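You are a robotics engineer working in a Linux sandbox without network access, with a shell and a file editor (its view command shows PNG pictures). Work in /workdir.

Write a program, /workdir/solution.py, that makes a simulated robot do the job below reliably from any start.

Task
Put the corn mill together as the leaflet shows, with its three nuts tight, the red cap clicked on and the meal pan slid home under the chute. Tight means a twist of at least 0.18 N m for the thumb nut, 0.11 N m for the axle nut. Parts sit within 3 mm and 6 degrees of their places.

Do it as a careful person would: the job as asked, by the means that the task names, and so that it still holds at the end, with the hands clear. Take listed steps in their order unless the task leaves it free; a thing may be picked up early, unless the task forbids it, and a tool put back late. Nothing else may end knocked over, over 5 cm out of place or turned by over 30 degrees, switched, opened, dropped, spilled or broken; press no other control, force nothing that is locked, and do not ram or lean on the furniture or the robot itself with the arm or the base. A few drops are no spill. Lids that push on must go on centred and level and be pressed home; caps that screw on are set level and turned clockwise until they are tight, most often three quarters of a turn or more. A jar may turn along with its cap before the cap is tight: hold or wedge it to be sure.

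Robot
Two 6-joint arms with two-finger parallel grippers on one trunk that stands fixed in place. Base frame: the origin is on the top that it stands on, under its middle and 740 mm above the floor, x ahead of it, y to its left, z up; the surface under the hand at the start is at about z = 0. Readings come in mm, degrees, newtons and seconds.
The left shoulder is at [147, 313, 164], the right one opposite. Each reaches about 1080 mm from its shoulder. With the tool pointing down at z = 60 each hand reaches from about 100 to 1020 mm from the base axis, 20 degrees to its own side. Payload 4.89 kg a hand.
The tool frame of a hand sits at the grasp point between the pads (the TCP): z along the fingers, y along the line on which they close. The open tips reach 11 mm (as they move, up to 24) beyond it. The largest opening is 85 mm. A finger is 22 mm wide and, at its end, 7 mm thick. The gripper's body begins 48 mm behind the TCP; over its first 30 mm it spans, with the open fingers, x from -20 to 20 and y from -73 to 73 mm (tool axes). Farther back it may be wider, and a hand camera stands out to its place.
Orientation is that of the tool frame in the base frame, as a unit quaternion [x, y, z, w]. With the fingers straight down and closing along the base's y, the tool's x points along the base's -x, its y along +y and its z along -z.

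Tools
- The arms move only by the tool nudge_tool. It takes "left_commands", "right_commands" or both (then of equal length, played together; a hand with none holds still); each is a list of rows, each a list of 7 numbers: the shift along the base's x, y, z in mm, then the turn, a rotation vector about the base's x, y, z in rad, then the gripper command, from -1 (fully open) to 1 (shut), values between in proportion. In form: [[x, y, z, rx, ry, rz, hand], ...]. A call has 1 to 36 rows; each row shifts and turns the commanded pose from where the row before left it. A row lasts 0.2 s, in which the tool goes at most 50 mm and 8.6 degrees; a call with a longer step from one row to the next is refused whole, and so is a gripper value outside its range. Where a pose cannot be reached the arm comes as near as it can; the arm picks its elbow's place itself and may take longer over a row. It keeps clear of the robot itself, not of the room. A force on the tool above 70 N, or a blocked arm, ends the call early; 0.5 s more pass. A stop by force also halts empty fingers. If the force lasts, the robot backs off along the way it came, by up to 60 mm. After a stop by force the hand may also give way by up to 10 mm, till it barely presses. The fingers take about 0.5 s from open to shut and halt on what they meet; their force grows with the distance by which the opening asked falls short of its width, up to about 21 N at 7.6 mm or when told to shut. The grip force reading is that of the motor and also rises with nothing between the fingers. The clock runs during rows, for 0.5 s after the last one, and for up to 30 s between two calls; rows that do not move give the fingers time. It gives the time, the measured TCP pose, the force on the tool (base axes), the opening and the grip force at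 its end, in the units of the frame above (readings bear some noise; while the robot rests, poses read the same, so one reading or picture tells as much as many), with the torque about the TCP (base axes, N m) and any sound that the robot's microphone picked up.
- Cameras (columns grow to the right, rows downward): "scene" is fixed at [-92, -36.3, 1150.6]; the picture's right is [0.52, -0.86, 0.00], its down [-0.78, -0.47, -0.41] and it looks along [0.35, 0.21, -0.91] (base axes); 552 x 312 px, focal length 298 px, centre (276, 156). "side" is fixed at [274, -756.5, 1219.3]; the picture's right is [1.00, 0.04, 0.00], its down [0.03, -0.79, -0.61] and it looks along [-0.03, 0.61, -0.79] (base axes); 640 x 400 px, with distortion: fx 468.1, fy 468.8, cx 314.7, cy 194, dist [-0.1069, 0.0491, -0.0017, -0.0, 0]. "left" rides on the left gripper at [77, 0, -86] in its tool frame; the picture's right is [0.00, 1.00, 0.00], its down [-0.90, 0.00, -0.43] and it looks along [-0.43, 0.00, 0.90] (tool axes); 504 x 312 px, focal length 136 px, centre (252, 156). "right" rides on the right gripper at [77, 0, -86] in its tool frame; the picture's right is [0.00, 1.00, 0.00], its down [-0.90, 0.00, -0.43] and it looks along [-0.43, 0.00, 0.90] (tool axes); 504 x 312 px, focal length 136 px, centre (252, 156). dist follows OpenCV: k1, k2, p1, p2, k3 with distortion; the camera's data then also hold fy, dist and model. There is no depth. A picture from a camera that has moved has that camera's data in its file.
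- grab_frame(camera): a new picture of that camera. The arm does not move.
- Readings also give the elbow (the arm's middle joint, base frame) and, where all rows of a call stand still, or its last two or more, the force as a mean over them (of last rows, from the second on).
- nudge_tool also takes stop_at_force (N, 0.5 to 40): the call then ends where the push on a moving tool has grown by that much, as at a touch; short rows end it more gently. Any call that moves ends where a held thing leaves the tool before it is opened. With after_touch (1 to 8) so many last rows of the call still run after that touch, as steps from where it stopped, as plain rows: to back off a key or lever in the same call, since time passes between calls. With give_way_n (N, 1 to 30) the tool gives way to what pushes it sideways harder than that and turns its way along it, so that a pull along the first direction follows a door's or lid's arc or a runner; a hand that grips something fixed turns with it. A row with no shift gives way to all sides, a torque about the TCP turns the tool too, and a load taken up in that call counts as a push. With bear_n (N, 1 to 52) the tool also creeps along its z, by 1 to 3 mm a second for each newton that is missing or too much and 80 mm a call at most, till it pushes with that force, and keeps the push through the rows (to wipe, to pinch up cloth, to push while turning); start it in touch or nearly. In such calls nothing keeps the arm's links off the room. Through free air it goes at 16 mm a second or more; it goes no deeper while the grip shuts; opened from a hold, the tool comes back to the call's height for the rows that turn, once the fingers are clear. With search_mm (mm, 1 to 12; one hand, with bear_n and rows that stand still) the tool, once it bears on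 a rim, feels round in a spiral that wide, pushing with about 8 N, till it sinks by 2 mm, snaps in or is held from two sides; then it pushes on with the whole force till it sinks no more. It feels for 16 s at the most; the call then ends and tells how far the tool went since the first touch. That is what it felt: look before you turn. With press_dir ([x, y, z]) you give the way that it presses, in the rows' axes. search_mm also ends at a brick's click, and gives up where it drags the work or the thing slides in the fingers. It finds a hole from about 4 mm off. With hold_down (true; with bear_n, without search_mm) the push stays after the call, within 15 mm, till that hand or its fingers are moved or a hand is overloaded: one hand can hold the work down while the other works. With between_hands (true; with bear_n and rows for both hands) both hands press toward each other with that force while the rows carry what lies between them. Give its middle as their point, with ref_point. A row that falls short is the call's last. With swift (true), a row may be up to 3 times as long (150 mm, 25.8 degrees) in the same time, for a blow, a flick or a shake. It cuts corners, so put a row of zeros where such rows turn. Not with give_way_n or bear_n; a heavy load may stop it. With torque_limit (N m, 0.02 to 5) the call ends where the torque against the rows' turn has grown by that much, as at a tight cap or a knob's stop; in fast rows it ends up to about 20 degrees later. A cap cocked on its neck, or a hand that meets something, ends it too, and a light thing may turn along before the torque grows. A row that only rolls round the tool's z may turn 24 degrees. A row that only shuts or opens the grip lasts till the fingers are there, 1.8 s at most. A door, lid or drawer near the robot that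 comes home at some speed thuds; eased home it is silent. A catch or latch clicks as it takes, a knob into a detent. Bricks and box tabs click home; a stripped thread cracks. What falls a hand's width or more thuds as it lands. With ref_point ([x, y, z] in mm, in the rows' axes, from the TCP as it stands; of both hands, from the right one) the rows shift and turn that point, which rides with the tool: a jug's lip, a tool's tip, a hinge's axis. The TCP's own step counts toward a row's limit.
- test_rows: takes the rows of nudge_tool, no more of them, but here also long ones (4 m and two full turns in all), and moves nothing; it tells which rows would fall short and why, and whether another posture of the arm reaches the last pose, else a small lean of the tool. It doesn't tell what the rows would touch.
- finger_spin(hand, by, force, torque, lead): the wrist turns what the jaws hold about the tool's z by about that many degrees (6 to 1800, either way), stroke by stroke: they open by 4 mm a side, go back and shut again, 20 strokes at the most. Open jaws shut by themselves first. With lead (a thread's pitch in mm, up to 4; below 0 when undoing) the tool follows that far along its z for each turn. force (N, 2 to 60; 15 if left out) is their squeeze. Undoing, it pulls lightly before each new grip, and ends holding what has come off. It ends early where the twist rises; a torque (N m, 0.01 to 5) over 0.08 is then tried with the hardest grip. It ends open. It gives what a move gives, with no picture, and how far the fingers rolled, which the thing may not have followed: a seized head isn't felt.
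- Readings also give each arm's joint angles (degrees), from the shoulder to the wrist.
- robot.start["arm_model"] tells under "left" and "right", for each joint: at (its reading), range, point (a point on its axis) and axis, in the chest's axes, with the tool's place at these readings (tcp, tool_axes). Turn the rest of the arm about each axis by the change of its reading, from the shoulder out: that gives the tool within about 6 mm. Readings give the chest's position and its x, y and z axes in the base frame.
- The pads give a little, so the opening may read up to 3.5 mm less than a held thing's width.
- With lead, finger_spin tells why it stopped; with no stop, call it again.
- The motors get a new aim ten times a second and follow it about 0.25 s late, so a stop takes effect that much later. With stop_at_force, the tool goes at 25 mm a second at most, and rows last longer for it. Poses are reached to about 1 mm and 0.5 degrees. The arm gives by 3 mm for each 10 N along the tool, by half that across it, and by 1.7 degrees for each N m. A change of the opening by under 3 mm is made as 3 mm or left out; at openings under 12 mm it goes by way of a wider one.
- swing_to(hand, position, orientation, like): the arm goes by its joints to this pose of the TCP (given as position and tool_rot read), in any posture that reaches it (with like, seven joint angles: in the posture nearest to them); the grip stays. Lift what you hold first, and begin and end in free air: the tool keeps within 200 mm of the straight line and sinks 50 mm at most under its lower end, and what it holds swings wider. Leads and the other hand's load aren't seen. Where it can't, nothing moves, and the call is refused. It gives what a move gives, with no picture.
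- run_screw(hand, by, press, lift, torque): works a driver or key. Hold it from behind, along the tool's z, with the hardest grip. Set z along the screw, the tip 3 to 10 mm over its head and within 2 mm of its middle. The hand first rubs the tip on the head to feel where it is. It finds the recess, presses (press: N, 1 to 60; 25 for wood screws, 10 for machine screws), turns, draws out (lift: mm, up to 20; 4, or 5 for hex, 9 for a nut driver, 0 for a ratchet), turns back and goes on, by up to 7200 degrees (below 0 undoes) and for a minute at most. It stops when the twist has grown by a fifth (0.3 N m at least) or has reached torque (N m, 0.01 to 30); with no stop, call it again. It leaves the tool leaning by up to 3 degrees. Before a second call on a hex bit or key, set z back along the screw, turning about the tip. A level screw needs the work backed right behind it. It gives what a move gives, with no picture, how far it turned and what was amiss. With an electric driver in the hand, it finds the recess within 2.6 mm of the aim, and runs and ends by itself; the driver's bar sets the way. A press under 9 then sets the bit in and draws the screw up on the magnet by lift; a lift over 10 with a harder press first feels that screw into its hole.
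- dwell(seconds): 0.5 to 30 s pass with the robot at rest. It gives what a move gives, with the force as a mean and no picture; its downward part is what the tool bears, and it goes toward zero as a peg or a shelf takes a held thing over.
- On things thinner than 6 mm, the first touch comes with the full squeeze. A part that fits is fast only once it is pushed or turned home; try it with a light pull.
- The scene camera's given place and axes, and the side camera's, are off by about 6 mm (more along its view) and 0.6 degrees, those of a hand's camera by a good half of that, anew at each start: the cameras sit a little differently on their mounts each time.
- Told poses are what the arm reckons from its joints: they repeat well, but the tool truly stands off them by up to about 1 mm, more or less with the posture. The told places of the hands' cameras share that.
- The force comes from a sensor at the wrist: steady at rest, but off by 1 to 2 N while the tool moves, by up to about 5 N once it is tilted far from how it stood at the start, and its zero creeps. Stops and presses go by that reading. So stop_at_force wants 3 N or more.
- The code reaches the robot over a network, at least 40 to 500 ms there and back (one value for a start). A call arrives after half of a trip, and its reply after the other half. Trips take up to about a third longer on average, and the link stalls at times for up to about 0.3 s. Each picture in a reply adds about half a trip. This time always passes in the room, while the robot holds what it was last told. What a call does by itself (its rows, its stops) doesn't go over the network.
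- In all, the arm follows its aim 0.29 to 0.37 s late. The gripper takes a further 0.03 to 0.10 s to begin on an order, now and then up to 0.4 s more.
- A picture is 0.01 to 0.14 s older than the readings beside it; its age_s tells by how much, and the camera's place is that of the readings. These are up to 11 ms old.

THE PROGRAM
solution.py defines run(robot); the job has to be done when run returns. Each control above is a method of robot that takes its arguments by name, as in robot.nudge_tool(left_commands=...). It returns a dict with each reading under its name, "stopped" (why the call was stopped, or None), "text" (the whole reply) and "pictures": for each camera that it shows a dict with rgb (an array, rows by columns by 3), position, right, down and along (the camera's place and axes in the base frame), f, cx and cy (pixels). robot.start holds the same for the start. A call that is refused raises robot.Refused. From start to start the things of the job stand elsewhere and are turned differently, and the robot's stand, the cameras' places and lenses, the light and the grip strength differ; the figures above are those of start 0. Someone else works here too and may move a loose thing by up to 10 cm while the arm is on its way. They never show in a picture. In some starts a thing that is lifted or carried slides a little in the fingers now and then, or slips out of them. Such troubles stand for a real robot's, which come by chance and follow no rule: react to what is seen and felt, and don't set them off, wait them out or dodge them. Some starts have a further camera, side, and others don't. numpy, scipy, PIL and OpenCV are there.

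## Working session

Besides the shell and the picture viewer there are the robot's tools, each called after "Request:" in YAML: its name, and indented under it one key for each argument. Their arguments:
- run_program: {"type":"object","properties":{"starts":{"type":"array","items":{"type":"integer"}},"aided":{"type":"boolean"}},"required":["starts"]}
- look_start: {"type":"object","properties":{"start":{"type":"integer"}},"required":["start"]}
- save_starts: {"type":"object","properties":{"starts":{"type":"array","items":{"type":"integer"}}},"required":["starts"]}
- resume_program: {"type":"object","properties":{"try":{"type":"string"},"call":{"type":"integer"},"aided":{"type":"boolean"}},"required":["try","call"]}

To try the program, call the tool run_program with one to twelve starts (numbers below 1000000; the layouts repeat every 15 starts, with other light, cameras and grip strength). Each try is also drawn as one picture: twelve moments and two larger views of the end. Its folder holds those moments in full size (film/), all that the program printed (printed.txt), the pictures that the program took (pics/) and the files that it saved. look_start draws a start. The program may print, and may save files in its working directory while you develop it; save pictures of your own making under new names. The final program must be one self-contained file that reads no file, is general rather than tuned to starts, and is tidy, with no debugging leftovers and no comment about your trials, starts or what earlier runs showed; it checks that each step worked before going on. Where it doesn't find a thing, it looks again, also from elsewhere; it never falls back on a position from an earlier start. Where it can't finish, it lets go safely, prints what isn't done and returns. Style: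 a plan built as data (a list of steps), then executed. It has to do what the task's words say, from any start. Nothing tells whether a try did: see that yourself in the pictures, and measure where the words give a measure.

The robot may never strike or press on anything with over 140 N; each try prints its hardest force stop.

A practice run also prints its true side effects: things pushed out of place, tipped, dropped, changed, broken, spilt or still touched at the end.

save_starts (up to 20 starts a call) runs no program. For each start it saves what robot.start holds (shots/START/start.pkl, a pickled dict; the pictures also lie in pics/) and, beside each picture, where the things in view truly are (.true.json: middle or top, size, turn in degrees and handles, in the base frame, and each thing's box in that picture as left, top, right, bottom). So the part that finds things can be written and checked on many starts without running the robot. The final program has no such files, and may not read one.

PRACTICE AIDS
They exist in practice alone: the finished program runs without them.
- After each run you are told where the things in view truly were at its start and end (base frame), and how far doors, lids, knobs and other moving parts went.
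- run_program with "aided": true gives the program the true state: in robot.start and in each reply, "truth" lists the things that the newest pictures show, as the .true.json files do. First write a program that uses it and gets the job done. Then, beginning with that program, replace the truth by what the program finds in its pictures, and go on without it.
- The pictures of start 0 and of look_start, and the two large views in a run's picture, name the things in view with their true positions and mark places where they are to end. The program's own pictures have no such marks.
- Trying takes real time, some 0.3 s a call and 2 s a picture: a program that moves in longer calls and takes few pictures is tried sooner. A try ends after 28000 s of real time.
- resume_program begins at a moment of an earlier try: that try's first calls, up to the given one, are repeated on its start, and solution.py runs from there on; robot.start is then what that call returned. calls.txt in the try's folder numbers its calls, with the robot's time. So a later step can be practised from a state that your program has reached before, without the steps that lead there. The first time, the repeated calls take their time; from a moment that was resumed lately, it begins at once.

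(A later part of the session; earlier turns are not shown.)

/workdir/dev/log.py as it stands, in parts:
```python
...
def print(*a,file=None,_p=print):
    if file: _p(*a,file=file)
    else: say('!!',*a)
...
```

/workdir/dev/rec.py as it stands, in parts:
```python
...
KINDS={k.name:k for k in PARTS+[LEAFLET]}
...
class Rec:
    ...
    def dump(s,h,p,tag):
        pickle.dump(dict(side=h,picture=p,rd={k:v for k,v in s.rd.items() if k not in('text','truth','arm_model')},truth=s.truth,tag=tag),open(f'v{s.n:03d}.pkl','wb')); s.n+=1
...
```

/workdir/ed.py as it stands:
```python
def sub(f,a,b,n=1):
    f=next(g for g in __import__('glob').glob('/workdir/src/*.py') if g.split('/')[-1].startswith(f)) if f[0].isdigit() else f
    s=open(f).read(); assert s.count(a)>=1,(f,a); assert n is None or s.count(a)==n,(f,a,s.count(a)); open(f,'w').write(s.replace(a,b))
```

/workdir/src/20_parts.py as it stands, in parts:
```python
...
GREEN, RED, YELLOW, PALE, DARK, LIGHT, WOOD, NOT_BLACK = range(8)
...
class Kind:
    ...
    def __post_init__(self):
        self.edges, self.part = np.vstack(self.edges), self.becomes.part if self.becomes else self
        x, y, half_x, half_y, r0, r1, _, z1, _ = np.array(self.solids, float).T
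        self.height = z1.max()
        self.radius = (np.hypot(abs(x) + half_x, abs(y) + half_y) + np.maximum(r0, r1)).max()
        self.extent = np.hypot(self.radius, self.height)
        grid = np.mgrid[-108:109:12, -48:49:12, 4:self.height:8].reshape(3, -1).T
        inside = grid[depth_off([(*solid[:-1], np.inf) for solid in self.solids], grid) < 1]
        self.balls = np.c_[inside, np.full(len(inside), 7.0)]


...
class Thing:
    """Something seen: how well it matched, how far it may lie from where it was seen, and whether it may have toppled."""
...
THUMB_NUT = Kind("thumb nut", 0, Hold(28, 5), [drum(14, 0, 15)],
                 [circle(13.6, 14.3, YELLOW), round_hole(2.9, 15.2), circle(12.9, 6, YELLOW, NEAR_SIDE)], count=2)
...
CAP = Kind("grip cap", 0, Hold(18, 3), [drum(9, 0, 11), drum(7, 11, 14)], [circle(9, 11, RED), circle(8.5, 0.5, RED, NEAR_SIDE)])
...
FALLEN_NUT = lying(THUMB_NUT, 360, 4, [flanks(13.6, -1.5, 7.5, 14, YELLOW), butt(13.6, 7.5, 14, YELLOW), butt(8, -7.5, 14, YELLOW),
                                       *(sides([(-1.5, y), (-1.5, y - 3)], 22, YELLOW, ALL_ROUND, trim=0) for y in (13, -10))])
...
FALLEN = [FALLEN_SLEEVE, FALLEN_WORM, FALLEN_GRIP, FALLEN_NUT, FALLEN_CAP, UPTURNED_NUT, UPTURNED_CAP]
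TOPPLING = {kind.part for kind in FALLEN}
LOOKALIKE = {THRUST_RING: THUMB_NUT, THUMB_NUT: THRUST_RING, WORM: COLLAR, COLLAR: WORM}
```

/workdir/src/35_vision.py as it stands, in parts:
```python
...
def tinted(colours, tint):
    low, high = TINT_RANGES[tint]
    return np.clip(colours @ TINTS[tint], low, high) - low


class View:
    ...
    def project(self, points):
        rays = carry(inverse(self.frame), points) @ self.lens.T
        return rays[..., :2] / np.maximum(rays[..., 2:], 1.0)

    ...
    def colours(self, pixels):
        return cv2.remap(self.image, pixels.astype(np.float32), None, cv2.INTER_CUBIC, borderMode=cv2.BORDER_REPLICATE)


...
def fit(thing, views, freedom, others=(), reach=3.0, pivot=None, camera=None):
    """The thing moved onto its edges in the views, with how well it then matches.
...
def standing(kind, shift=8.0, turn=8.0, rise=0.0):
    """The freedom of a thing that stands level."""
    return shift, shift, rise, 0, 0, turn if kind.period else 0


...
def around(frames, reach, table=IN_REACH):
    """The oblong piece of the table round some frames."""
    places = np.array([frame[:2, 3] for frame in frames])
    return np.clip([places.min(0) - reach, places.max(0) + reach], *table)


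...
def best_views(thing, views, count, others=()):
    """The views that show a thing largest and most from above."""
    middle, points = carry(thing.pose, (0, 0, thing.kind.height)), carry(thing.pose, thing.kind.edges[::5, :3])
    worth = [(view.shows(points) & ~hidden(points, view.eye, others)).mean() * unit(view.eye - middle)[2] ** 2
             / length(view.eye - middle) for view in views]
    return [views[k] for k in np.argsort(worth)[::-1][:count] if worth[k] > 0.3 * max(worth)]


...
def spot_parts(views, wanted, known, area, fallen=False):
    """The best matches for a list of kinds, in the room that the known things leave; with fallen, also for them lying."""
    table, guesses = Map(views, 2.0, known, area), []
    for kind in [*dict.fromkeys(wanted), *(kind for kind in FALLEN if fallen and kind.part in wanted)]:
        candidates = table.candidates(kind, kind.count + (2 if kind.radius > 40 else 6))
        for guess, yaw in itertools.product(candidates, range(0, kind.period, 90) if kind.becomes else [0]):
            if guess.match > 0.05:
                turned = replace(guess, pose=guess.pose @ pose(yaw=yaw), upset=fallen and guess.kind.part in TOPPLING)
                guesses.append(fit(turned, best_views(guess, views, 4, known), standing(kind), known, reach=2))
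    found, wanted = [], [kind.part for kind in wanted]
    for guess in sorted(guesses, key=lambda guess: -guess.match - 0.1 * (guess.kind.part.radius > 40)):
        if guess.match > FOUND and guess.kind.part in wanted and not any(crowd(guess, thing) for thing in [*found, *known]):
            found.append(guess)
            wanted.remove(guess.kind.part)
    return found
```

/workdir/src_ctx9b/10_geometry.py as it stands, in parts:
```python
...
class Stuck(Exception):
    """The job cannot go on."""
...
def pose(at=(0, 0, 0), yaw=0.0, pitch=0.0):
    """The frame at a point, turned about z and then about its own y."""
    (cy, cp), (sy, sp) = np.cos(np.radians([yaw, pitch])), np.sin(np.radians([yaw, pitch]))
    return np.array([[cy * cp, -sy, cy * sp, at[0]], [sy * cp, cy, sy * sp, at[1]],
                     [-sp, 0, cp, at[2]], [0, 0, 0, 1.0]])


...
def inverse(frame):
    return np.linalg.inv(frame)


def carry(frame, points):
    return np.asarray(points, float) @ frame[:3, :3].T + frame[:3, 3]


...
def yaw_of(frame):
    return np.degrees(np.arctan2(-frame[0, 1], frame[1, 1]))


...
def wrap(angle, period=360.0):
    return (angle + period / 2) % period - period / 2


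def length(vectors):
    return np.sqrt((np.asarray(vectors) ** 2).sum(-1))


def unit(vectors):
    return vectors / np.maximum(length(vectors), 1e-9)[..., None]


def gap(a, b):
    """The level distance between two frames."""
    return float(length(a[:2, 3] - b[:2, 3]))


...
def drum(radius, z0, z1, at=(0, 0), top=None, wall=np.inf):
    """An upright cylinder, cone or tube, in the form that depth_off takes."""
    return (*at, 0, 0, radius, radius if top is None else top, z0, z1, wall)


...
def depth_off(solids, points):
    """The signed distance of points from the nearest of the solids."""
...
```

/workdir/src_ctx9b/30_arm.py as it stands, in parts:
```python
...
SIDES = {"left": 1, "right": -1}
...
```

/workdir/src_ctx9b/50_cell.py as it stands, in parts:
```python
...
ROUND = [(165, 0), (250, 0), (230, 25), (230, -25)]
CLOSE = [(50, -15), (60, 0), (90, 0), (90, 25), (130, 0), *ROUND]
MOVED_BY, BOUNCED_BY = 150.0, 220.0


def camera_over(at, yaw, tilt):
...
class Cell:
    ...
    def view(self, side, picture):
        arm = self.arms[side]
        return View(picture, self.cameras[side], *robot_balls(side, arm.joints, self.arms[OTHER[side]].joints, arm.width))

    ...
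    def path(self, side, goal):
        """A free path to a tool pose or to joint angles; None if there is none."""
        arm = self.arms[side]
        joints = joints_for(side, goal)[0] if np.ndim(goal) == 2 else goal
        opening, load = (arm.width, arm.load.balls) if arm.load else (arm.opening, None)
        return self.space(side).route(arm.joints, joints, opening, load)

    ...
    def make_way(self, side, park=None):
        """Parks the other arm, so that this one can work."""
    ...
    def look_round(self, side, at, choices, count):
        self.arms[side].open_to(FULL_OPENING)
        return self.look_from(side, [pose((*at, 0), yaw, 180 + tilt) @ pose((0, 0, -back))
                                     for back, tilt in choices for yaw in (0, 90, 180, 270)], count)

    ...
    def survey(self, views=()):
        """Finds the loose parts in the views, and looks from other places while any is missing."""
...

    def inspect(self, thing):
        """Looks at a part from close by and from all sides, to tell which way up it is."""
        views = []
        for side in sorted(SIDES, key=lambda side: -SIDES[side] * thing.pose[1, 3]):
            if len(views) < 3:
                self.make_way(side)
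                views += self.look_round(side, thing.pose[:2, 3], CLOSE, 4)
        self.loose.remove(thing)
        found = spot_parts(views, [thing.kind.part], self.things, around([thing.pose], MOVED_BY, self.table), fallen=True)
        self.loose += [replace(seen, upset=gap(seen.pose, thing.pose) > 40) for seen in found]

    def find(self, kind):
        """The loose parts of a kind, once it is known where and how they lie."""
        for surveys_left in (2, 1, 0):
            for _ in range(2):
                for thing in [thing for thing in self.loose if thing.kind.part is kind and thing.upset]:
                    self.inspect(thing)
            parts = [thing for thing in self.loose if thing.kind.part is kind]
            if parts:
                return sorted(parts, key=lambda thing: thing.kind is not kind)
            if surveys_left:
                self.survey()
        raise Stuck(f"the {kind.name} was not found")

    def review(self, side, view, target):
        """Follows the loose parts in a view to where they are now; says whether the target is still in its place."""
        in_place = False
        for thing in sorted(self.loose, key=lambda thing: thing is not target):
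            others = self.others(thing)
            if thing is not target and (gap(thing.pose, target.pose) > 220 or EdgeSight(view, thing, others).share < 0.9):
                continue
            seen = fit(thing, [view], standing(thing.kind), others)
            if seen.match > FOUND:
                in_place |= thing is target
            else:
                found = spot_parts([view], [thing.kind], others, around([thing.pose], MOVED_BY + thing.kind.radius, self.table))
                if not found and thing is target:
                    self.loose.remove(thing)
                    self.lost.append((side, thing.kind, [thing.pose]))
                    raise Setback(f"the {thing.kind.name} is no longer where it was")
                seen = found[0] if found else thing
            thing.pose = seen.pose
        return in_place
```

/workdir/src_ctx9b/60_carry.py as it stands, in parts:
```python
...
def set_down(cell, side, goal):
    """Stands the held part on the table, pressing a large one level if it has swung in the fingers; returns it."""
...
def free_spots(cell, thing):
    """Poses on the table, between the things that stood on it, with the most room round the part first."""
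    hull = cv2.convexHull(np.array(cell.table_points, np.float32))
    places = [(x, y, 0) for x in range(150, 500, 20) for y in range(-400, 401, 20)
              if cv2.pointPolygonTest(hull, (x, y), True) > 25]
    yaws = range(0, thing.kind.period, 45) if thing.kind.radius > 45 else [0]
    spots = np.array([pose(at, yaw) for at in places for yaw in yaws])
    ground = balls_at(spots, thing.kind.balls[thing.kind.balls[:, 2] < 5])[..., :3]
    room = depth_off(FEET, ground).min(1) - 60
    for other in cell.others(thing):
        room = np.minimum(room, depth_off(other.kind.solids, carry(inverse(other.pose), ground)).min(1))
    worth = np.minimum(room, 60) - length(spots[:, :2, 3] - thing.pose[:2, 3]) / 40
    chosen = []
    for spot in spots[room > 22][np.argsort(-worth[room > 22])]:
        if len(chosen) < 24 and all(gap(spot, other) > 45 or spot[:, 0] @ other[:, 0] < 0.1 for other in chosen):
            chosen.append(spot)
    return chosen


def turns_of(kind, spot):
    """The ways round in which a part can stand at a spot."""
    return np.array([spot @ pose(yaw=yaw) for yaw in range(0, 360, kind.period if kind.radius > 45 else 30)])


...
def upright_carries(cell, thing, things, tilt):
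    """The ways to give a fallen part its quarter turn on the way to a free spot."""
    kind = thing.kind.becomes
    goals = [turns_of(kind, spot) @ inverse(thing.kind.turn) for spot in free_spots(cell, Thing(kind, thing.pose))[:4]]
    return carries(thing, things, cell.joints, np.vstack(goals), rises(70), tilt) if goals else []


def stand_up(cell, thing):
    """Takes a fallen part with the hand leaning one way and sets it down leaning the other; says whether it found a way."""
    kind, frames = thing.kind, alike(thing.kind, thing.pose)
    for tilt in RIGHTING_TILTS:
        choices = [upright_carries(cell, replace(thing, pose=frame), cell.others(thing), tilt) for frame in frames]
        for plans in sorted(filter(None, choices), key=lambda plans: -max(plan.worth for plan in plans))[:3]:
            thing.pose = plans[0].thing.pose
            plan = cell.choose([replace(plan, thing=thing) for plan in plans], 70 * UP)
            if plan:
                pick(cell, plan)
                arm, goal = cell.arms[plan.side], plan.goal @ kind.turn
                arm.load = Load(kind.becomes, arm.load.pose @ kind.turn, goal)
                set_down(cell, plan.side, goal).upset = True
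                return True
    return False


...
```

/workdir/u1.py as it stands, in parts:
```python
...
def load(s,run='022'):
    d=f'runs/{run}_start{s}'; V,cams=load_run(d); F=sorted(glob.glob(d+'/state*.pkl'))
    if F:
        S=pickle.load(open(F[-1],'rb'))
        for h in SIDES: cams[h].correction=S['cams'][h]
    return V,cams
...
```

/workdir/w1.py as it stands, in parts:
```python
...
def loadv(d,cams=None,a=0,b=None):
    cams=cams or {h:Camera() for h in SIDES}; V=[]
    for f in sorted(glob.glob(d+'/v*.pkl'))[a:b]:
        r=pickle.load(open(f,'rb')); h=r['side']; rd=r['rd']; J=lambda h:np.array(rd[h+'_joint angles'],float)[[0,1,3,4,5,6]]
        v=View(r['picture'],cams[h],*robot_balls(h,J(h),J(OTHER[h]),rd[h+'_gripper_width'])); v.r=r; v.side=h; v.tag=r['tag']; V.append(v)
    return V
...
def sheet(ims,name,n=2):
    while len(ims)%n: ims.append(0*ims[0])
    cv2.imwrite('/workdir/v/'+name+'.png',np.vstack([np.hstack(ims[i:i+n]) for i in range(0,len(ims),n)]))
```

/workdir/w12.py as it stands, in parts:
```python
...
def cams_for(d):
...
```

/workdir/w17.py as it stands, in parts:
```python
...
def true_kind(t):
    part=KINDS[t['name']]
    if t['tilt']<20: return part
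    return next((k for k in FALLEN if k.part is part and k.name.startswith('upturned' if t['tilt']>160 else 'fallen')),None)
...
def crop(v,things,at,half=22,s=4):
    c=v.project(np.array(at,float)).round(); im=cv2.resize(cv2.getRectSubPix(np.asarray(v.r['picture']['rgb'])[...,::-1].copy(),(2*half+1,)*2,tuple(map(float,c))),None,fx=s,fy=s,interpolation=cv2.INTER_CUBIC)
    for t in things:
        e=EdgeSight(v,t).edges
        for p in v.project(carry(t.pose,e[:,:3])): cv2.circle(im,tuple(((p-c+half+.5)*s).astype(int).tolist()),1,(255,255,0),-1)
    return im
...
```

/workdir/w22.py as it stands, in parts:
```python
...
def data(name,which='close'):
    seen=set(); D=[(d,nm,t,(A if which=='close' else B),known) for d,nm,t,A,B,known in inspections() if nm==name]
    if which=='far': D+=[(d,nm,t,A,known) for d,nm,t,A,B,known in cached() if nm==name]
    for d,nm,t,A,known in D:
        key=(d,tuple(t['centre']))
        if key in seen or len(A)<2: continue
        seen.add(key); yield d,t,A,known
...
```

```bash
cd /workdir && grep -h '!!' runs/033*/log.txt | grep -v dropped | cut -c1-150; grep -h -i 'pick.*\(fallen\|upturned\)' runs/033*/log.txt | cut -c1-170 | head -40; cat dev/log.py
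```

```text
[269] !! thumb nut: the thumb nut did not come up with the hand
[455] !! thumb nut: the thumb nut did not come up with the hand
[201] !! thumb nut: the thumb nut did not come up with the hand
[874] !! grip cap: the fallen grip cap was not gripped
[1044] !! grip cap: the fingers met something over the fallen grip cap
[1074] !! grip cap: the left arm did not arrive: stopped in row 8 (left hand): the held thing left the tool; the commanded pose is now the measured on
[1225] !! grip cap: the fallen grip cap was not gripped
[1298] !! grip cap: the fallen grip cap has slid down the fingers
[796] !! grip cap: the fallen grip cap did not come up with the hand
[492] !! grip cap: the fallen grip cap was not gripped
[304] PICK upturned thumb nut [182. 221.] right lean 45 worth 2.6 park 160 call 129
[377] PICK upturned thumb nut [ 221. -222.] right lean 45 worth 12.9 park 10 call 156
[442] PICK fallen thumb nut [270. 279.] right lean 45 worth 4.9 park 160 call 185
[644] PICK fallen grip cap [285.  11.] left lean 10 worth 10.3 park 45 call 290
[668] PICK fallen grip cap [250. -60.] left lean 0 worth 14.8 park 45 call 306
[698] PICK fallen grip cap [250. -60.] right lean 0 worth 13.1 park 10 call 322
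[721] PICK fallen grip cap [250. -60.] right lean 0 worth 14.8 park 10 call 337
[750] PICK fallen grip cap [250. -60.] left lean 0 worth 13.4 park 10 call 353
[772] PICK fallen grip cap [250. -60.] left lean 0 worth 14.8 park 10 call 367
[801] PICK fallen grip cap [250. -60.] right lean 0 worth 13.4 park 10 call 383
[826] PICK fallen grip cap [250. -60.] right lean 10 worth 14.7 park 10 call 399
[293] PICK upturned thumb nut [  22. -103.] right lean 45 worth 13.8 park 45 call 119
[368] PICK upturned thumb nut [ 187. -207.] left lean 45 worth 12.2 park 90 call 147
[446] PICK fallen thumb nut [141. 115.] right lean 45 worth 10.4 park 160 call 176
[1108] PICK fallen crank grip [ 379. -271.] right lean 45 worth 14.0 park 45 call 472
[280] PICK upturned thumb nut [472. 206.] left lean 45 worth 13.5 park 45 call 116
[340] PICK fallen thumb nut [451. 119.] left lean 45 worth 13.7 park 45 call 141
[254] PICK upturned thumb nut [ 415. -182.] right lean 45 worth 14.0 park 45 call 113
[548] PICK upturned thumb nut [ 113. -295.] right lean 45 worth 13.9 park 45 call 239
[612] PICK fallen thumb nut [ 250. -358.] left lean 0 worth 10.9 park 10 call 266
[643] PICK fallen thumb nut [ 350. -200.] right lean 45 worth 6.1 park 10 call 283
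[868] PICK fallen grip cap [ 460. -108.] right lean 45 worth 13.9 park 45 call 391
[1000] PICK fallen grip cap [455. -81.] right lean 0 worth 8.4 park 45 call 452
[1041] PICK fallen grip cap [ 350. -200.] left lean 45 worth 4.6 park 90 call 470
[1051] PICK fallen grip cap [ 348. -199.] left lean 45 worth 6.7 park 90 call 477
[1136] PICK upturned grip cap [487. -22.] right lean 45 worth 8.2 park 45 call 511
[1193] PICK fallen grip cap [ 449. -159.] right lean 0 worth 14.3 park 45 call 536
[1220] PICK fallen grip cap [ 370. -160.] right lean 45 worth 7.5 park 45 call 552
[1291] PICK fallen grip cap [ 424. -224.] left lean 0 worth 12.4 park 10 call 582
[1324] PICK fallen grip cap [ 422. -223.] left lean 0 worth 13.5 park 10 call 597
[1353] PICK fallen grip cap [ 370. -200.] right lean 45 worth 8.8 park 10 call 614
[1511] PICK fallen crank grip [ 315. -252.] right lean 45 worth 13.7 park 45 call 696
[346] PICK upturned thumb nut [ 311. -290.] right lean 32 worth 13.1 park 45 call 132
[553] PICK upturned thumb nut [ 313. -431.] right lean 32 worth 8.4 park 45 call 220
[619] PICK fallen thumb nut [411.  64.] left lean 45 worth 5.2 park 45 call 247
[765] PICK fallen grip cap [ 387. -121.] right lean 0 worth 11.9 park 45 call 322
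[789] PICK fallen grip cap [270.  60.] right lean 45 worth 13.9 park 45 call 338
[985] PICK upturned grip cap [275.  75.] left lean 45 worth 13.9 park 45 call 436
[1046] PICK fallen grip cap [410.  98.] left lean 0 worth 14.5 park 45 call 462
[1074] PICK fallen grip cap [270.  60.] left lean 45 worth 13.9 park 45 call 478
import traceback
LOG=open('log.txt','w',buffering=1); G={}
def say(*a): print(f"[{G['R'].rd['clock']:.0f}]",*a,file=LOG)
def print(*a,file=None,_p=print):
    if file: _p(*a,file=file)
    else: say('!!',*a)
def tru(kind,near):
    T=[t for t in G['R'].truth if t['name']==kind.name]
    return min(T,key=lambda t:length(true_pose(t)[:3,3]-near[:3,3])) if T else None
def diff(kind,est,frame=None):
    t=tru(kind,est)
    if not t: return 'no truth'
    P=true_pose(t); d=P[:3,3]-est[:3,3]
    if frame is not None: d=d@frame[:3,:3]
    return f"true-est {d.round(1)} yaw {wrap(yaw_of(P)-yaw_of(est),kind.period) if kind.period else 0:.1f} tilt {t['tilt']}/{lean_of(est):.1f}"
def wrapf(name,before=None,after=None):
    f=globals()[name]
    def g(*a,**k):
        s=before(*a,**k) if before else None
        r=f(*a,**k)
        if after: after(r,s,*a,**k)
        return r
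    globals()[name]=g
def _pick0(cell,plan):
    thing=plan.thing
    G['R'].tag='pick '+thing.kind.name; say('PICK',thing.kind.name,thing.pose[:2,3].round(),plan.side,'lean %.0f'%(180-lean_of(plan.grasp)),'worth %.1f'%plan.worth,'park %.0f'%-plan.park[0],'call',G['R'].calls)
def _pick1(r,s,cell,plan):
    a=cell.arms[plan.side]; say('  lifted w',a.width,'held',a.load.pose[:3,3],diff(a.load.kind,held_pose(a),a.pose))
wrapf('pick',_pick0,_pick1)
def _m0(cell,side): G['R'].tag='held '+cell.arms[side].load.kind.name; return cell.arms[side].load.pose.copy()
def _m1(r,s,cell,side):
    a=cell.arms[side]; say('  measured',(a.load.pose-s)[:3,3],'match %.2f'%G['match'],diff(a.load.kind,held_pose(a),a.pose))
wrapf('measure_load',_m0,_m1)
def _f1(r,s,*a,**k): G['match']=r.match
wrapf('fit',None,_f1)
def _s1(r,s,arm,z,edges):
    h=held_pose(arm); say('  sink to %.1f'%z,'stop' if r else 'free','foot',(h[:3,3]-G['c'].mill_for[arm.side][:3,3]*[1,1,0]).round(1),'F',arm.force,diff(arm.load.kind,h),G['R'].sound)
wrapf('sink',None,_s1)
def _t1(r,s,arm,step,slack): say('  tighten most %.2f'%r,'T',arm.twist,'slack',slack,'room %.0f'%arm.roll_room[0],diff(arm.load.kind,held_pose(arm)),G['R'].sound)
wrapf('tighten',None,_t1)
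def _h0(arm,at): return (arm.roll_room[0],arm.twist,arm.force)
def _h1(r,s,arm,at):
    t=tru(arm.load.kind,held_pose(arm)); say('  hold: room was %.0f T %.2f'%s[:2],'F',s[2],'w',arm.width,'z %.1f/%.1f'%(arm.pose[2,3],at[2]),t and (t['foot_top_z'][0],t['yaw']))
wrapf('take_new_hold',_h0,_h1)
def _p1(r,s,cell,side,view): say('  pin',r,'match %.2f'%G['match'],diff(CRANK,next(t for t in cell.fitted if t.kind is CRANK).pose))
wrapf('pin_offset',None,_p1)
_stay=Arm.stay
def stay(self,rows=1,**o):
    p=self.pose; r=_stay(self,rows,**o)
    if o: say('  stay',o,'moved',(self.pose-p)[:3,3].round(1),'z %.1f'%self.pose[2,3],'F',self.force,(r or '')[:70],diff(self.load.kind,held_pose(self)) if self.load else '',G['R'].sound)
    return r
Arm.stay=stay
def _c1(r,s,cell,step):
    G['R'].tag='done '+step.kind.name
    t=tru(step.kind,cell.fitted[-1].pose); m=cell.mill.pose
    say('DONE',step.kind.name,t and ((true_pose(t)[:3,3]-m[:3,3]*[1,1,0]).round(1),t['yaw'],t['tilt']),'call',G['R'].calls)
    pickle.dump(dict(cams={h:cell.cameras[h].correction for h in SIDES},mill=cell.mill.pose,mill_for=cell.mill_for,leaflet=cell.leaflet.pose,pts=cell.table_points,table=cell.table,
       loose=[(t.kind.name,t.pose,t.match) for t in cell.loose],fitted=[(t.kind.name,t.pose) for t in cell.fitted],call=G['R'].calls,opening={h:cell.arms[h].opening for h in SIDES}),open(f'state{len(cell.fitted):02d}.pkl','wb'))
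wrapf('carry_out',None,_c1)
_prepare=Cell.prepare
def prepare(self):
    G['c']=self
    if 'STATE' in globals():
        S=pickle.loads(STATE); self.mill=Thing(MILL,S['mill'],doubt=0); self.mill_for=S['mill_for']; self.leaflet=Thing(LEAFLET,S['leaflet'],doubt=3); self.table_points=S['pts']; self.table=S.get('table',np.array([[-40,-590],[720,590]])+[0,S['mill'][1,3]])
        for h in SIDES: self.cameras[h].correction=S['cams'][h]
        self.loose=[Thing(KINDS[n],p,m) for n,p,m in S['loose']]; self.fitted=[Thing(KINDS[n],p,doubt=0) for n,p in S['fitted']]; return
    G['R'].tag='cal'; _prepare(self)
    say('prepared',{h:self.mill_for[h][:3,3] for h in SIDES},len(self.loose),[(t.kind.name,round(t.match,2)) for t in self.loose if t.match<.45])
Cell.prepare=prepare
if 'STATE' in globals(): PLAN=PLAN[len(pickle.loads(STATE)['fitted']):]
_run=run
def run(robot):
    G['R']=Rec(robot)
    try: _run(G['R'])
    except Exception: say('CRASH',traceback.format_exc())
    say('END')
def _cc1(r,s,cell,side,seat): say('  centred',diff(CRANK,cell.part(CRANK).pose))
wrapf('centre_crank',None,_cc1)
_withdraw=withdraw
def withdraw(cell,side):
    a=cell.arms[side]
    if a.width<3 and a.pose[2,3]>220: say('  tips at foot %.1f'%(a.pose[2,3]-tip_reach(0)-14),a.force,a.heard_click)
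    return _withdraw(cell,side)
_inspect=Cell.inspect
def inspect(self,thing):
    G['R'].tag='inspect '+thing.kind.part.name; n=G['R'].n; _inspect(self,thing)
    T=[(t['centre'],t['yaw'],t['tilt']) for t in G['R'].truth if t['name']==thing.kind.part.name and length(np.array(t['centre'][:2])-thing.pose[:2,3])<100]
    say('INSPECT',thing.kind.name,thing.pose[:2,3].round(),round(yaw_of(thing.pose)),'v',n,G['R'].n,'->',[(t.kind.name,t.pose[:2,3].round(),round(yaw_of(t.pose)),round(t.match,2)) for t in self.loose[-1:] if t.kind.part is thing.kind.part],'true',T)
Cell.inspect=inspect
_survey=Cell.survey
def survey(self,views=()):
    if not views: G['R'].tag='survey'
    _survey(self,views)
    if not views: say('SURVEY',[(t.kind.name,t.pose[:2,3].round(),round(t.match,2)) for t in self.loose])
Cell.survey=survey
```

View /workdir/v/w23c.png

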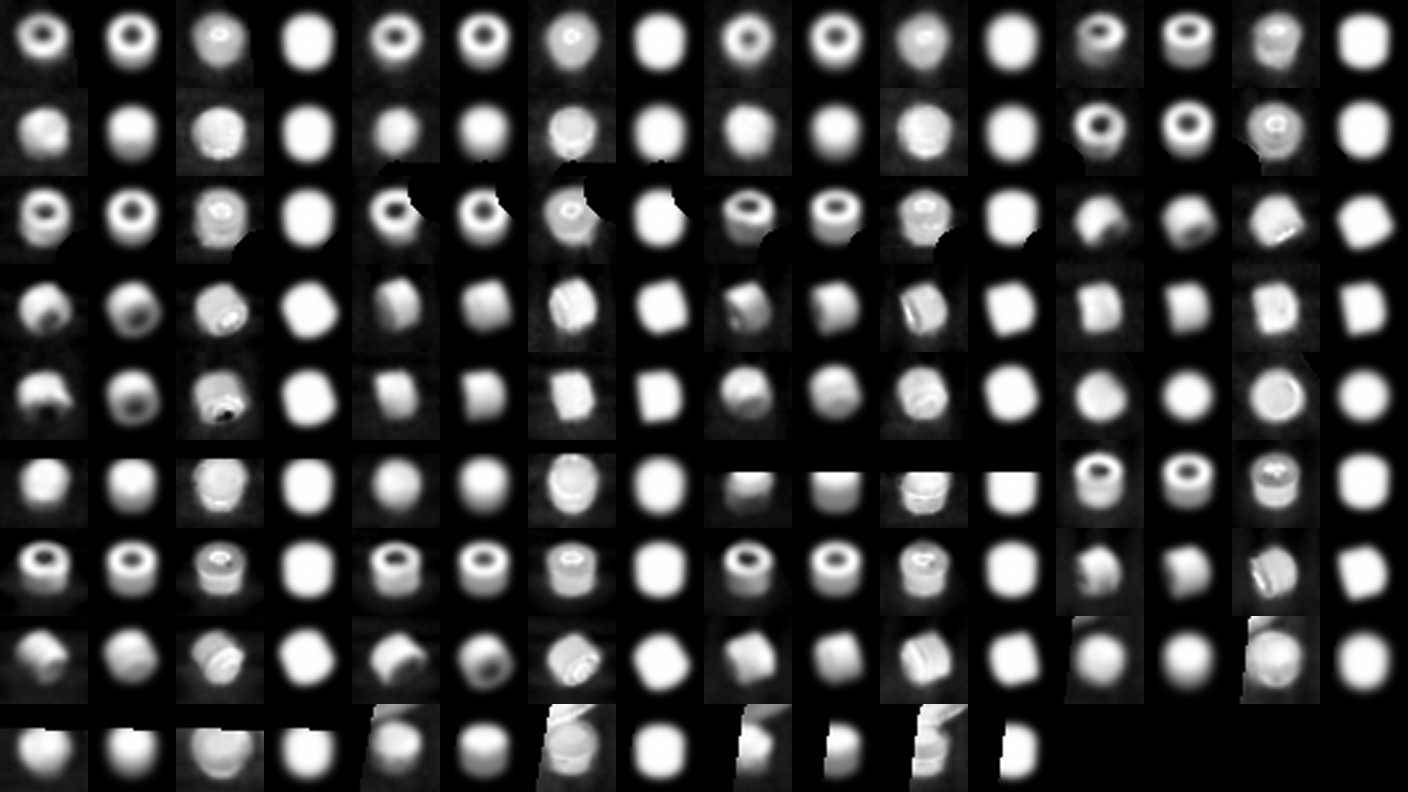

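```bash
cd /workdir && cat ed.py && python - <<'E'
from ed import sub
sub('20','''        self.edges, self.part = np.vstack(self.edges), self.becomes.part if self.becomes else self
''','''        self.edges, self.part = np.vstack(self.edges), self.becomes.part if self.becomes else self
        self.upright = self.turn @ self.becomes.upright if self.becomes else pose()
''')
sub('20','''        self.extent = np.hypot(self.radius, self.height)
''','''        self.extent, self.any_way_round = np.hypot(self.radius, self.height), self.radius < 45 and not self.becomes
''')
sub('20','''TOPPLING = {kind.part for kind in FALLEN}
''','''# The parts that look much the same whichever way up they are: their exact shape, their bore and their colour.
STUBBY = {THUMB_NUT: ([drum(7.7, 0, 5.5), drum(14, 5.5, 15)], drum(2.8, -1, 16), YELLOW),
          CAP: ([drum(9, 0, 11), drum(9, 11, 14, top=5.4)], drum(4.1, -1, 10), RED)}
''')
sub('35','upset=fallen and guess.kind.part in TOPPLING)','upset=fallen and guess.kind.part in STUBBY)')
open('src/35_vision.py','a').write('''

# ---------------------------------------------------------------- telling which way up a stubby part is

LIKE_ENOUGH, STANDING_BONUS = 0.8, 0.008


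def likeness(thing, view):
    """How well a drawing of a stubby part, lit from above and with a dark bore, matches its look in a view."""
    solids, bore, tint = STUBBY[thing.kind.part]
    frame = thing.pose @ thing.kind.upright
    middle, half = carry(frame, (0, 0, thing.kind.part.height / 2)), int(thing.kind.part.radius) + 10
    way = unit(middle - view.eye)
    aside = unit(np.cross(way, view.frame[:3, 1]))
    screen = middle + np.mgrid[-half:half + 1, -half:half + 1].T @ [aside, np.cross(way, aside)]
    inner = screen[3:-3, 3:-3, None]
    rays = carry(inverse(frame), inner + unit(inner - view.eye) * np.arange(-16, 16, 0.7)[:, None])
    depth = depth_off(solids, rays)
    hits = np.take_along_axis(rays, np.maximum(depth, 0).argmin(-1)[..., None, None], 2)[:, :, 0]
    facing_up = depth_off(solids, hits + frame[2, :3] / 2) - depth_off(solids, hits - frame[2, :3] / 2)
    shade = np.clip(0.5 - depth.min(-1), 0, 1) * (depth_off([bore], hits) > 0) * (1 + facing_up)
    drawing = cv2.GaussianBlur(shade.astype(np.float32), (0, 0), 1.45 * length(middle - view.eye) / view.lens[0, 0])
    return cv2.matchTemplate(tinted(view.colours(view.project(screen)), tint), drawing, cv2.TM_CCOEFF_NORMED).max()


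def posture(thing, views):
    """The stubby part put the way up and round that is most like its look in the views."""
    part, choices = thing.kind.part, []
    for kind in (kind for kind in (part, *FALLEN) if kind.part is part):
        on_side = kind.becomes is part
        for yaw in range(0, 360, 15) if on_side else [0]:
            choice = Thing(kind, pose(thing.pose[:3, 3], yaw))
            choice.match = np.mean([likeness(choice, view) for view in views]) + STANDING_BONUS * (not on_side)
            choices.append(choice)
    return max(choices, key=lambda choice: choice.match)
''')
sub('50','CLOSE = [(50, -15),','CLOSE = [(58, -15),')
a=open('src/50_cell.py').read(); i=a.index('    def inspect(self'); j=a.index('    def review(self')
a=a[:i]+'''    def inspect(self, thing):
        """Looks at a stubby part from close by and from all sides, to tell which way up it is."""
        views = []
        for side in sorted(SIDES, key=lambda side: -SIDES[side] * thing.pose[1, 3]):
            if len(views) < 3:
                self.make_way(side)
                views += self.look_round(side, thing.pose[:2, 3], CLOSE, 4)
        self.loose.remove(thing)
        area = around([thing.pose], MOVED_BY, self.table)
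        for seen in [*spot_parts(views, [thing.kind.part], self.things, area, fallen=True), thing]:
            showing = best_views(seen, views, 4, self.things)
            if showing and (placed := posture(seen, showing)).match > LIKE_ENOUGH:
                self.loose.append(replace(placed, upset=gap(seen.pose, thing.pose) > 40))
                return

    def find(self, kind):
        """The loose parts of a kind, standing ones first, once it is known where and how they lie."""
        for _ in range(LOOKS):
            parts = [thing for thing in self.loose if thing.kind.part is kind]
            upset = [thing for thing in parts if thing.upset]
            if upset:
                self.inspect(upset[0])
            elif parts:
                return sorted(parts, key=lambda thing: thing.kind is not kind)
            else:
                self.survey()
        raise Stuck(f"the {kind.name} was not found")

'''+a[j:]
a=a.replace('MOVED_BY, BOUNCED_BY = 150.0, 220.0\n','MOVED_BY, BOUNCED_BY = 150.0, 220.0\nLOOKS = 6\n')
open('src/50_cell.py','w').write(a)
sub('60','yaws = range(0, thing.kind.period, 45) if thing.kind.radius > 45 else [0]','yaws = [0] if thing.kind.any_way_round else range(0, thing.kind.period, 45)')
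sub('60','range(0, 360, kind.period if kind.radius > 45 else 30)','range(0, 360, 30 if kind.any_way_round else kind.period)')
sub('60','''    kind = thing.kind.becomes
    goals''','''    kind = thing.kind.part
    goals''')
sub('60','set_down(cell, plan.side, goal).upset = True','set_down(cell, plan.side, goal).upset = kind.part in STUBBY')
E
cat > w24.py <<'E'
exec(open('w22.py').read().split("SHAPES=")[0]); exec("def data"+open('w22.py').read().split("def data")[1].split("if __name__")[0])
for name in sys.argv[1].split(','):
  for d,t,A,known in data(name,sys.argv[2]):
    K=true_kind(t) or KINDS[name]; P=pose((*t['centre'][:2],0)); t0=time.time()
    f=spot_parts(A,[K.part],known,around([P],150),fallen=True); seen=f[0] if f else Thing(K.part,P@pose((1.5,1.5,0)))
    S=best_views(seen,A,4,known)
    if not S: print(d[-2:],'no views'); continue
    p=posture(seen,S); m=[round(fit(p,[v],standing(p.kind),known).match,2) for v in S]
    if p.kind is not K or K.becomes or p.match<.93: print(d[-2:],K.name,'| spot',f and (seen.kind.name[:4],round(gap(seen.pose,P),1)),'| post',p.kind.name[:4],'%.3f'%p.match,K.period==360 and round(wrap(yaw_of(p.pose)-t['yaw']-90,180)),*m,'%.1fs'%(time.time()-t0),'BAD'*(p.kind is not K),flush=True)
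E
python w24.py "grip cap" close > a.txt 2>&1 & python w24.py "thumb nut" close > b.txt 2>&1; wait; cat a.txt b.txt
```

```text
def sub(f,a,b,n=1):
    f=next(g for g in __import__('glob').glob('/workdir/src/*.py') if g.split('/')[-1].startswith(f)) if f[0].isdigit() else f
    s=open(f).read(); assert s.count(a)>=1,(f,a); assert n is None or s.count(a)==n,(f,a,s.count(a)); open(f,'w').write(s.replace(a,b))
60 upturned grip cap | spot ('fall', 1.4) | post uptu 0.980 False 0.65 0.73 0.75 0.68 1.4s 
66 upturned grip cap | spot ('uptu', 1.1) | post uptu 0.977 False 0.72 0.63 0.82 0.6 1.7s 
66 fallen grip cap | spot ('fall', 0.6) | post fall 0.965 -14 0.59 0.64 0.41 0.37 1.5s 
66 fallen grip cap | spot ('fall', 0.7) | post fall 0.960 -6 0.78 0.58 0.38 0.6 1.6s 
67 upturned grip cap | spot ('uptu', 1.6) | post uptu 0.981 False 0.72 0.73 0.65 0.71 1.4s 
67 fallen grip cap | spot ('fall', 0.6) | post fall 0.967 3 0.46 0.53 0.46 0.59 1.4s 
69 grip cap | spot ('fall', 1.8) | post fall 0.744 False 0.65 0.57 0.37 0.28 1.8s BAD
69 grip cap | spot ('grip', 0.3) | post fall 0.543 False 0.47 0.49 0.2 0.43 1.8s BAD
60 upturned thumb nut | spot ('uptu', 1.2) | post uptu 0.987 False 0.75 0.68 0.82 0.69 2.4s 
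60 upturned thumb nut | spot ('uptu', 0.4) | post uptu 0.983 False 0.77 0.72 0.72 0.62 2.3s 
60 fallen thumb nut | spot ('fall', 1.5) | post fall 0.974 0 0.58 0.73 0.6 0.74 2.6s 
60 fallen thumb nut | spot ('fall', 1.0) | post fall 0.959 0 0.47 0.62 0.36 0.52 2.4s 
61 upturned thumb nut | spot ('uptu', 1.0) | post uptu 0.987 False 0.64 0.81 0.82 0.87 2.5s 
61 upturned thumb nut | spot ('uptu', 1.5) | post uptu 0.985 False 0.6 0.65 0.61 0.68 2.5s 
61 fallen thumb nut | spot ('fall', 1.4) | post fall 0.942 0 0.5 0.28 0.3 0.43 2.3s 
61 fallen thumb nut | spot ('fall', 1.9) | post fall 0.951 1 0.33 0.3 0.38 0.28 2.6s 
64 upturned thumb nut | spot ('uptu', 0.5) | post uptu 0.987 False 0.78 0.81 0.76 0.78 2.7s 
64 fallen thumb nut | spot ('fall', 1.4) | post fall 0.959 0 0.61 0.65 0.44 0.56 2.6s 
66 upturned thumb nut | spot ('uptu', 0.2) | post uptu 0.984 False 0.71 0.73 0.77 0.75 2.8s 
66 fallen thumb nut | spot [] | post fall 0.955 0 0.56 0.39 0.39 0.38 2.7s 
66 upturned thumb nut | spot ('uptu', 1.7) | post uptu 0.984 False 0.68 0.74 0.77 0.86 2.3s 
66 fallen thumb nut | spot ('fall', 1.4) | post fall 0.965 0 0.63 0.63 0.41 0.43 2.5s 
67 upturned thumb nut | spot ('uptu', 0.6) | post uptu 0.988 False 0.73 0.81 0.79 2.2s 
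67 fallen thumb nut | spot ('fall', 1.1) | post fall 0.969 0 0.39 0.5 0.46 0.51 2.4s 
67 upturned thumb nut | spot ('uptu', 0.8) | post uptu 0.980 False 0.67 0.72 0.7 0.73 2.4s 
67 fallen thumb nut | spot ('fall', 1.5) | post fall 0.968 0 0.35 0.59 0.43 0.37 2.7s 
```

```bash
cd /workdir && cat > w25.py <<'E'
exec(open('w22.py').read().split("SHAPES=")[0]); exec("def data"+open('w22.py').read().split("def data")[1].split("if __name__")[0])
name='thumb nut'; D=[]
for which in ('close','far'):
  for d,t,A,known in data(name,which):
    if true_kind(t) is FALLEN_NUT:
        P=pose((*t['centre'][:2],0)); p=max((Thing(FALLEN_NUT,P@pose(yaw=t['yaw']+y)) for y in (90,-90)),key=lambda c:np.mean([likeness(c,v) for v in A[:4]]))
        D+=[(p,v,which) for v in best_views(p,A,4,known)]
import glob,re
for d in sorted(glob.glob('runs/033*')):
    if not os.path.exists(d+'/log.txt') or 'PICK fallen thumb' not in open(d+'/log.txt').read(): continue
    cams,mill=cams_for(d)
    for k,f in enumerate(sorted(glob.glob(d+'/v*.pkl'))):
        r=pickle.load(open(f,'rb'))
        if r['tag']=='pick fallen thumb nut':
            v=loadv(d,cams,k,k+1)[0]; T=[t for t in r['truth'] if t['name']==name and 80<t['tilt']<100 and t['centre'][2]<16]
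            if T and length(v.eye-T[0]['centre'])<330:
                t=T[0]; P=pose((*t['centre'][:2],0)); p=max((Thing(FALLEN_NUT,P@pose(yaw=t['yaw']+y)) for y in (90,-90)),key=lambda c:likeness(c,v)); D.append((p,v,'pick'))
for p,v,w in D: v.r={'picture':v.r['picture']}
pickle.dump([(p.pose,v,w) for p,v,w in D],open('/tmp/nut.pkl','wb'))
for w in ('close','far','pick'): print(w,np.sort([fit(p,[v],standing(p.kind)).match for p,v,x in D if x==w]))
sheet([crop(v,[p],p.pose[:3,3]+[0,0,14],20,4) for p,v,w in D if w!='far'][-48:],'w25',8)
E
python w25.py
```

```text
close [0.33 0.33 0.35 0.35 0.36 0.37 0.38 0.39 0.4  0.41 0.42 0.43 0.43 0.44 0.44 0.44 0.47 0.47 0.49 0.49 0.49 0.5  0.5  0.53 0.53 0.55 0.56 0.58 0.58 0.59 0.6
 0.6  0.62 0.63 0.65 0.7 ]
far [0.62 0.72 0.74]
pick [0.   0.   0.37 0.39 0.46 0.47 0.5  0.58 0.62 0.62 0.63 0.67 0.68 0.76]
```

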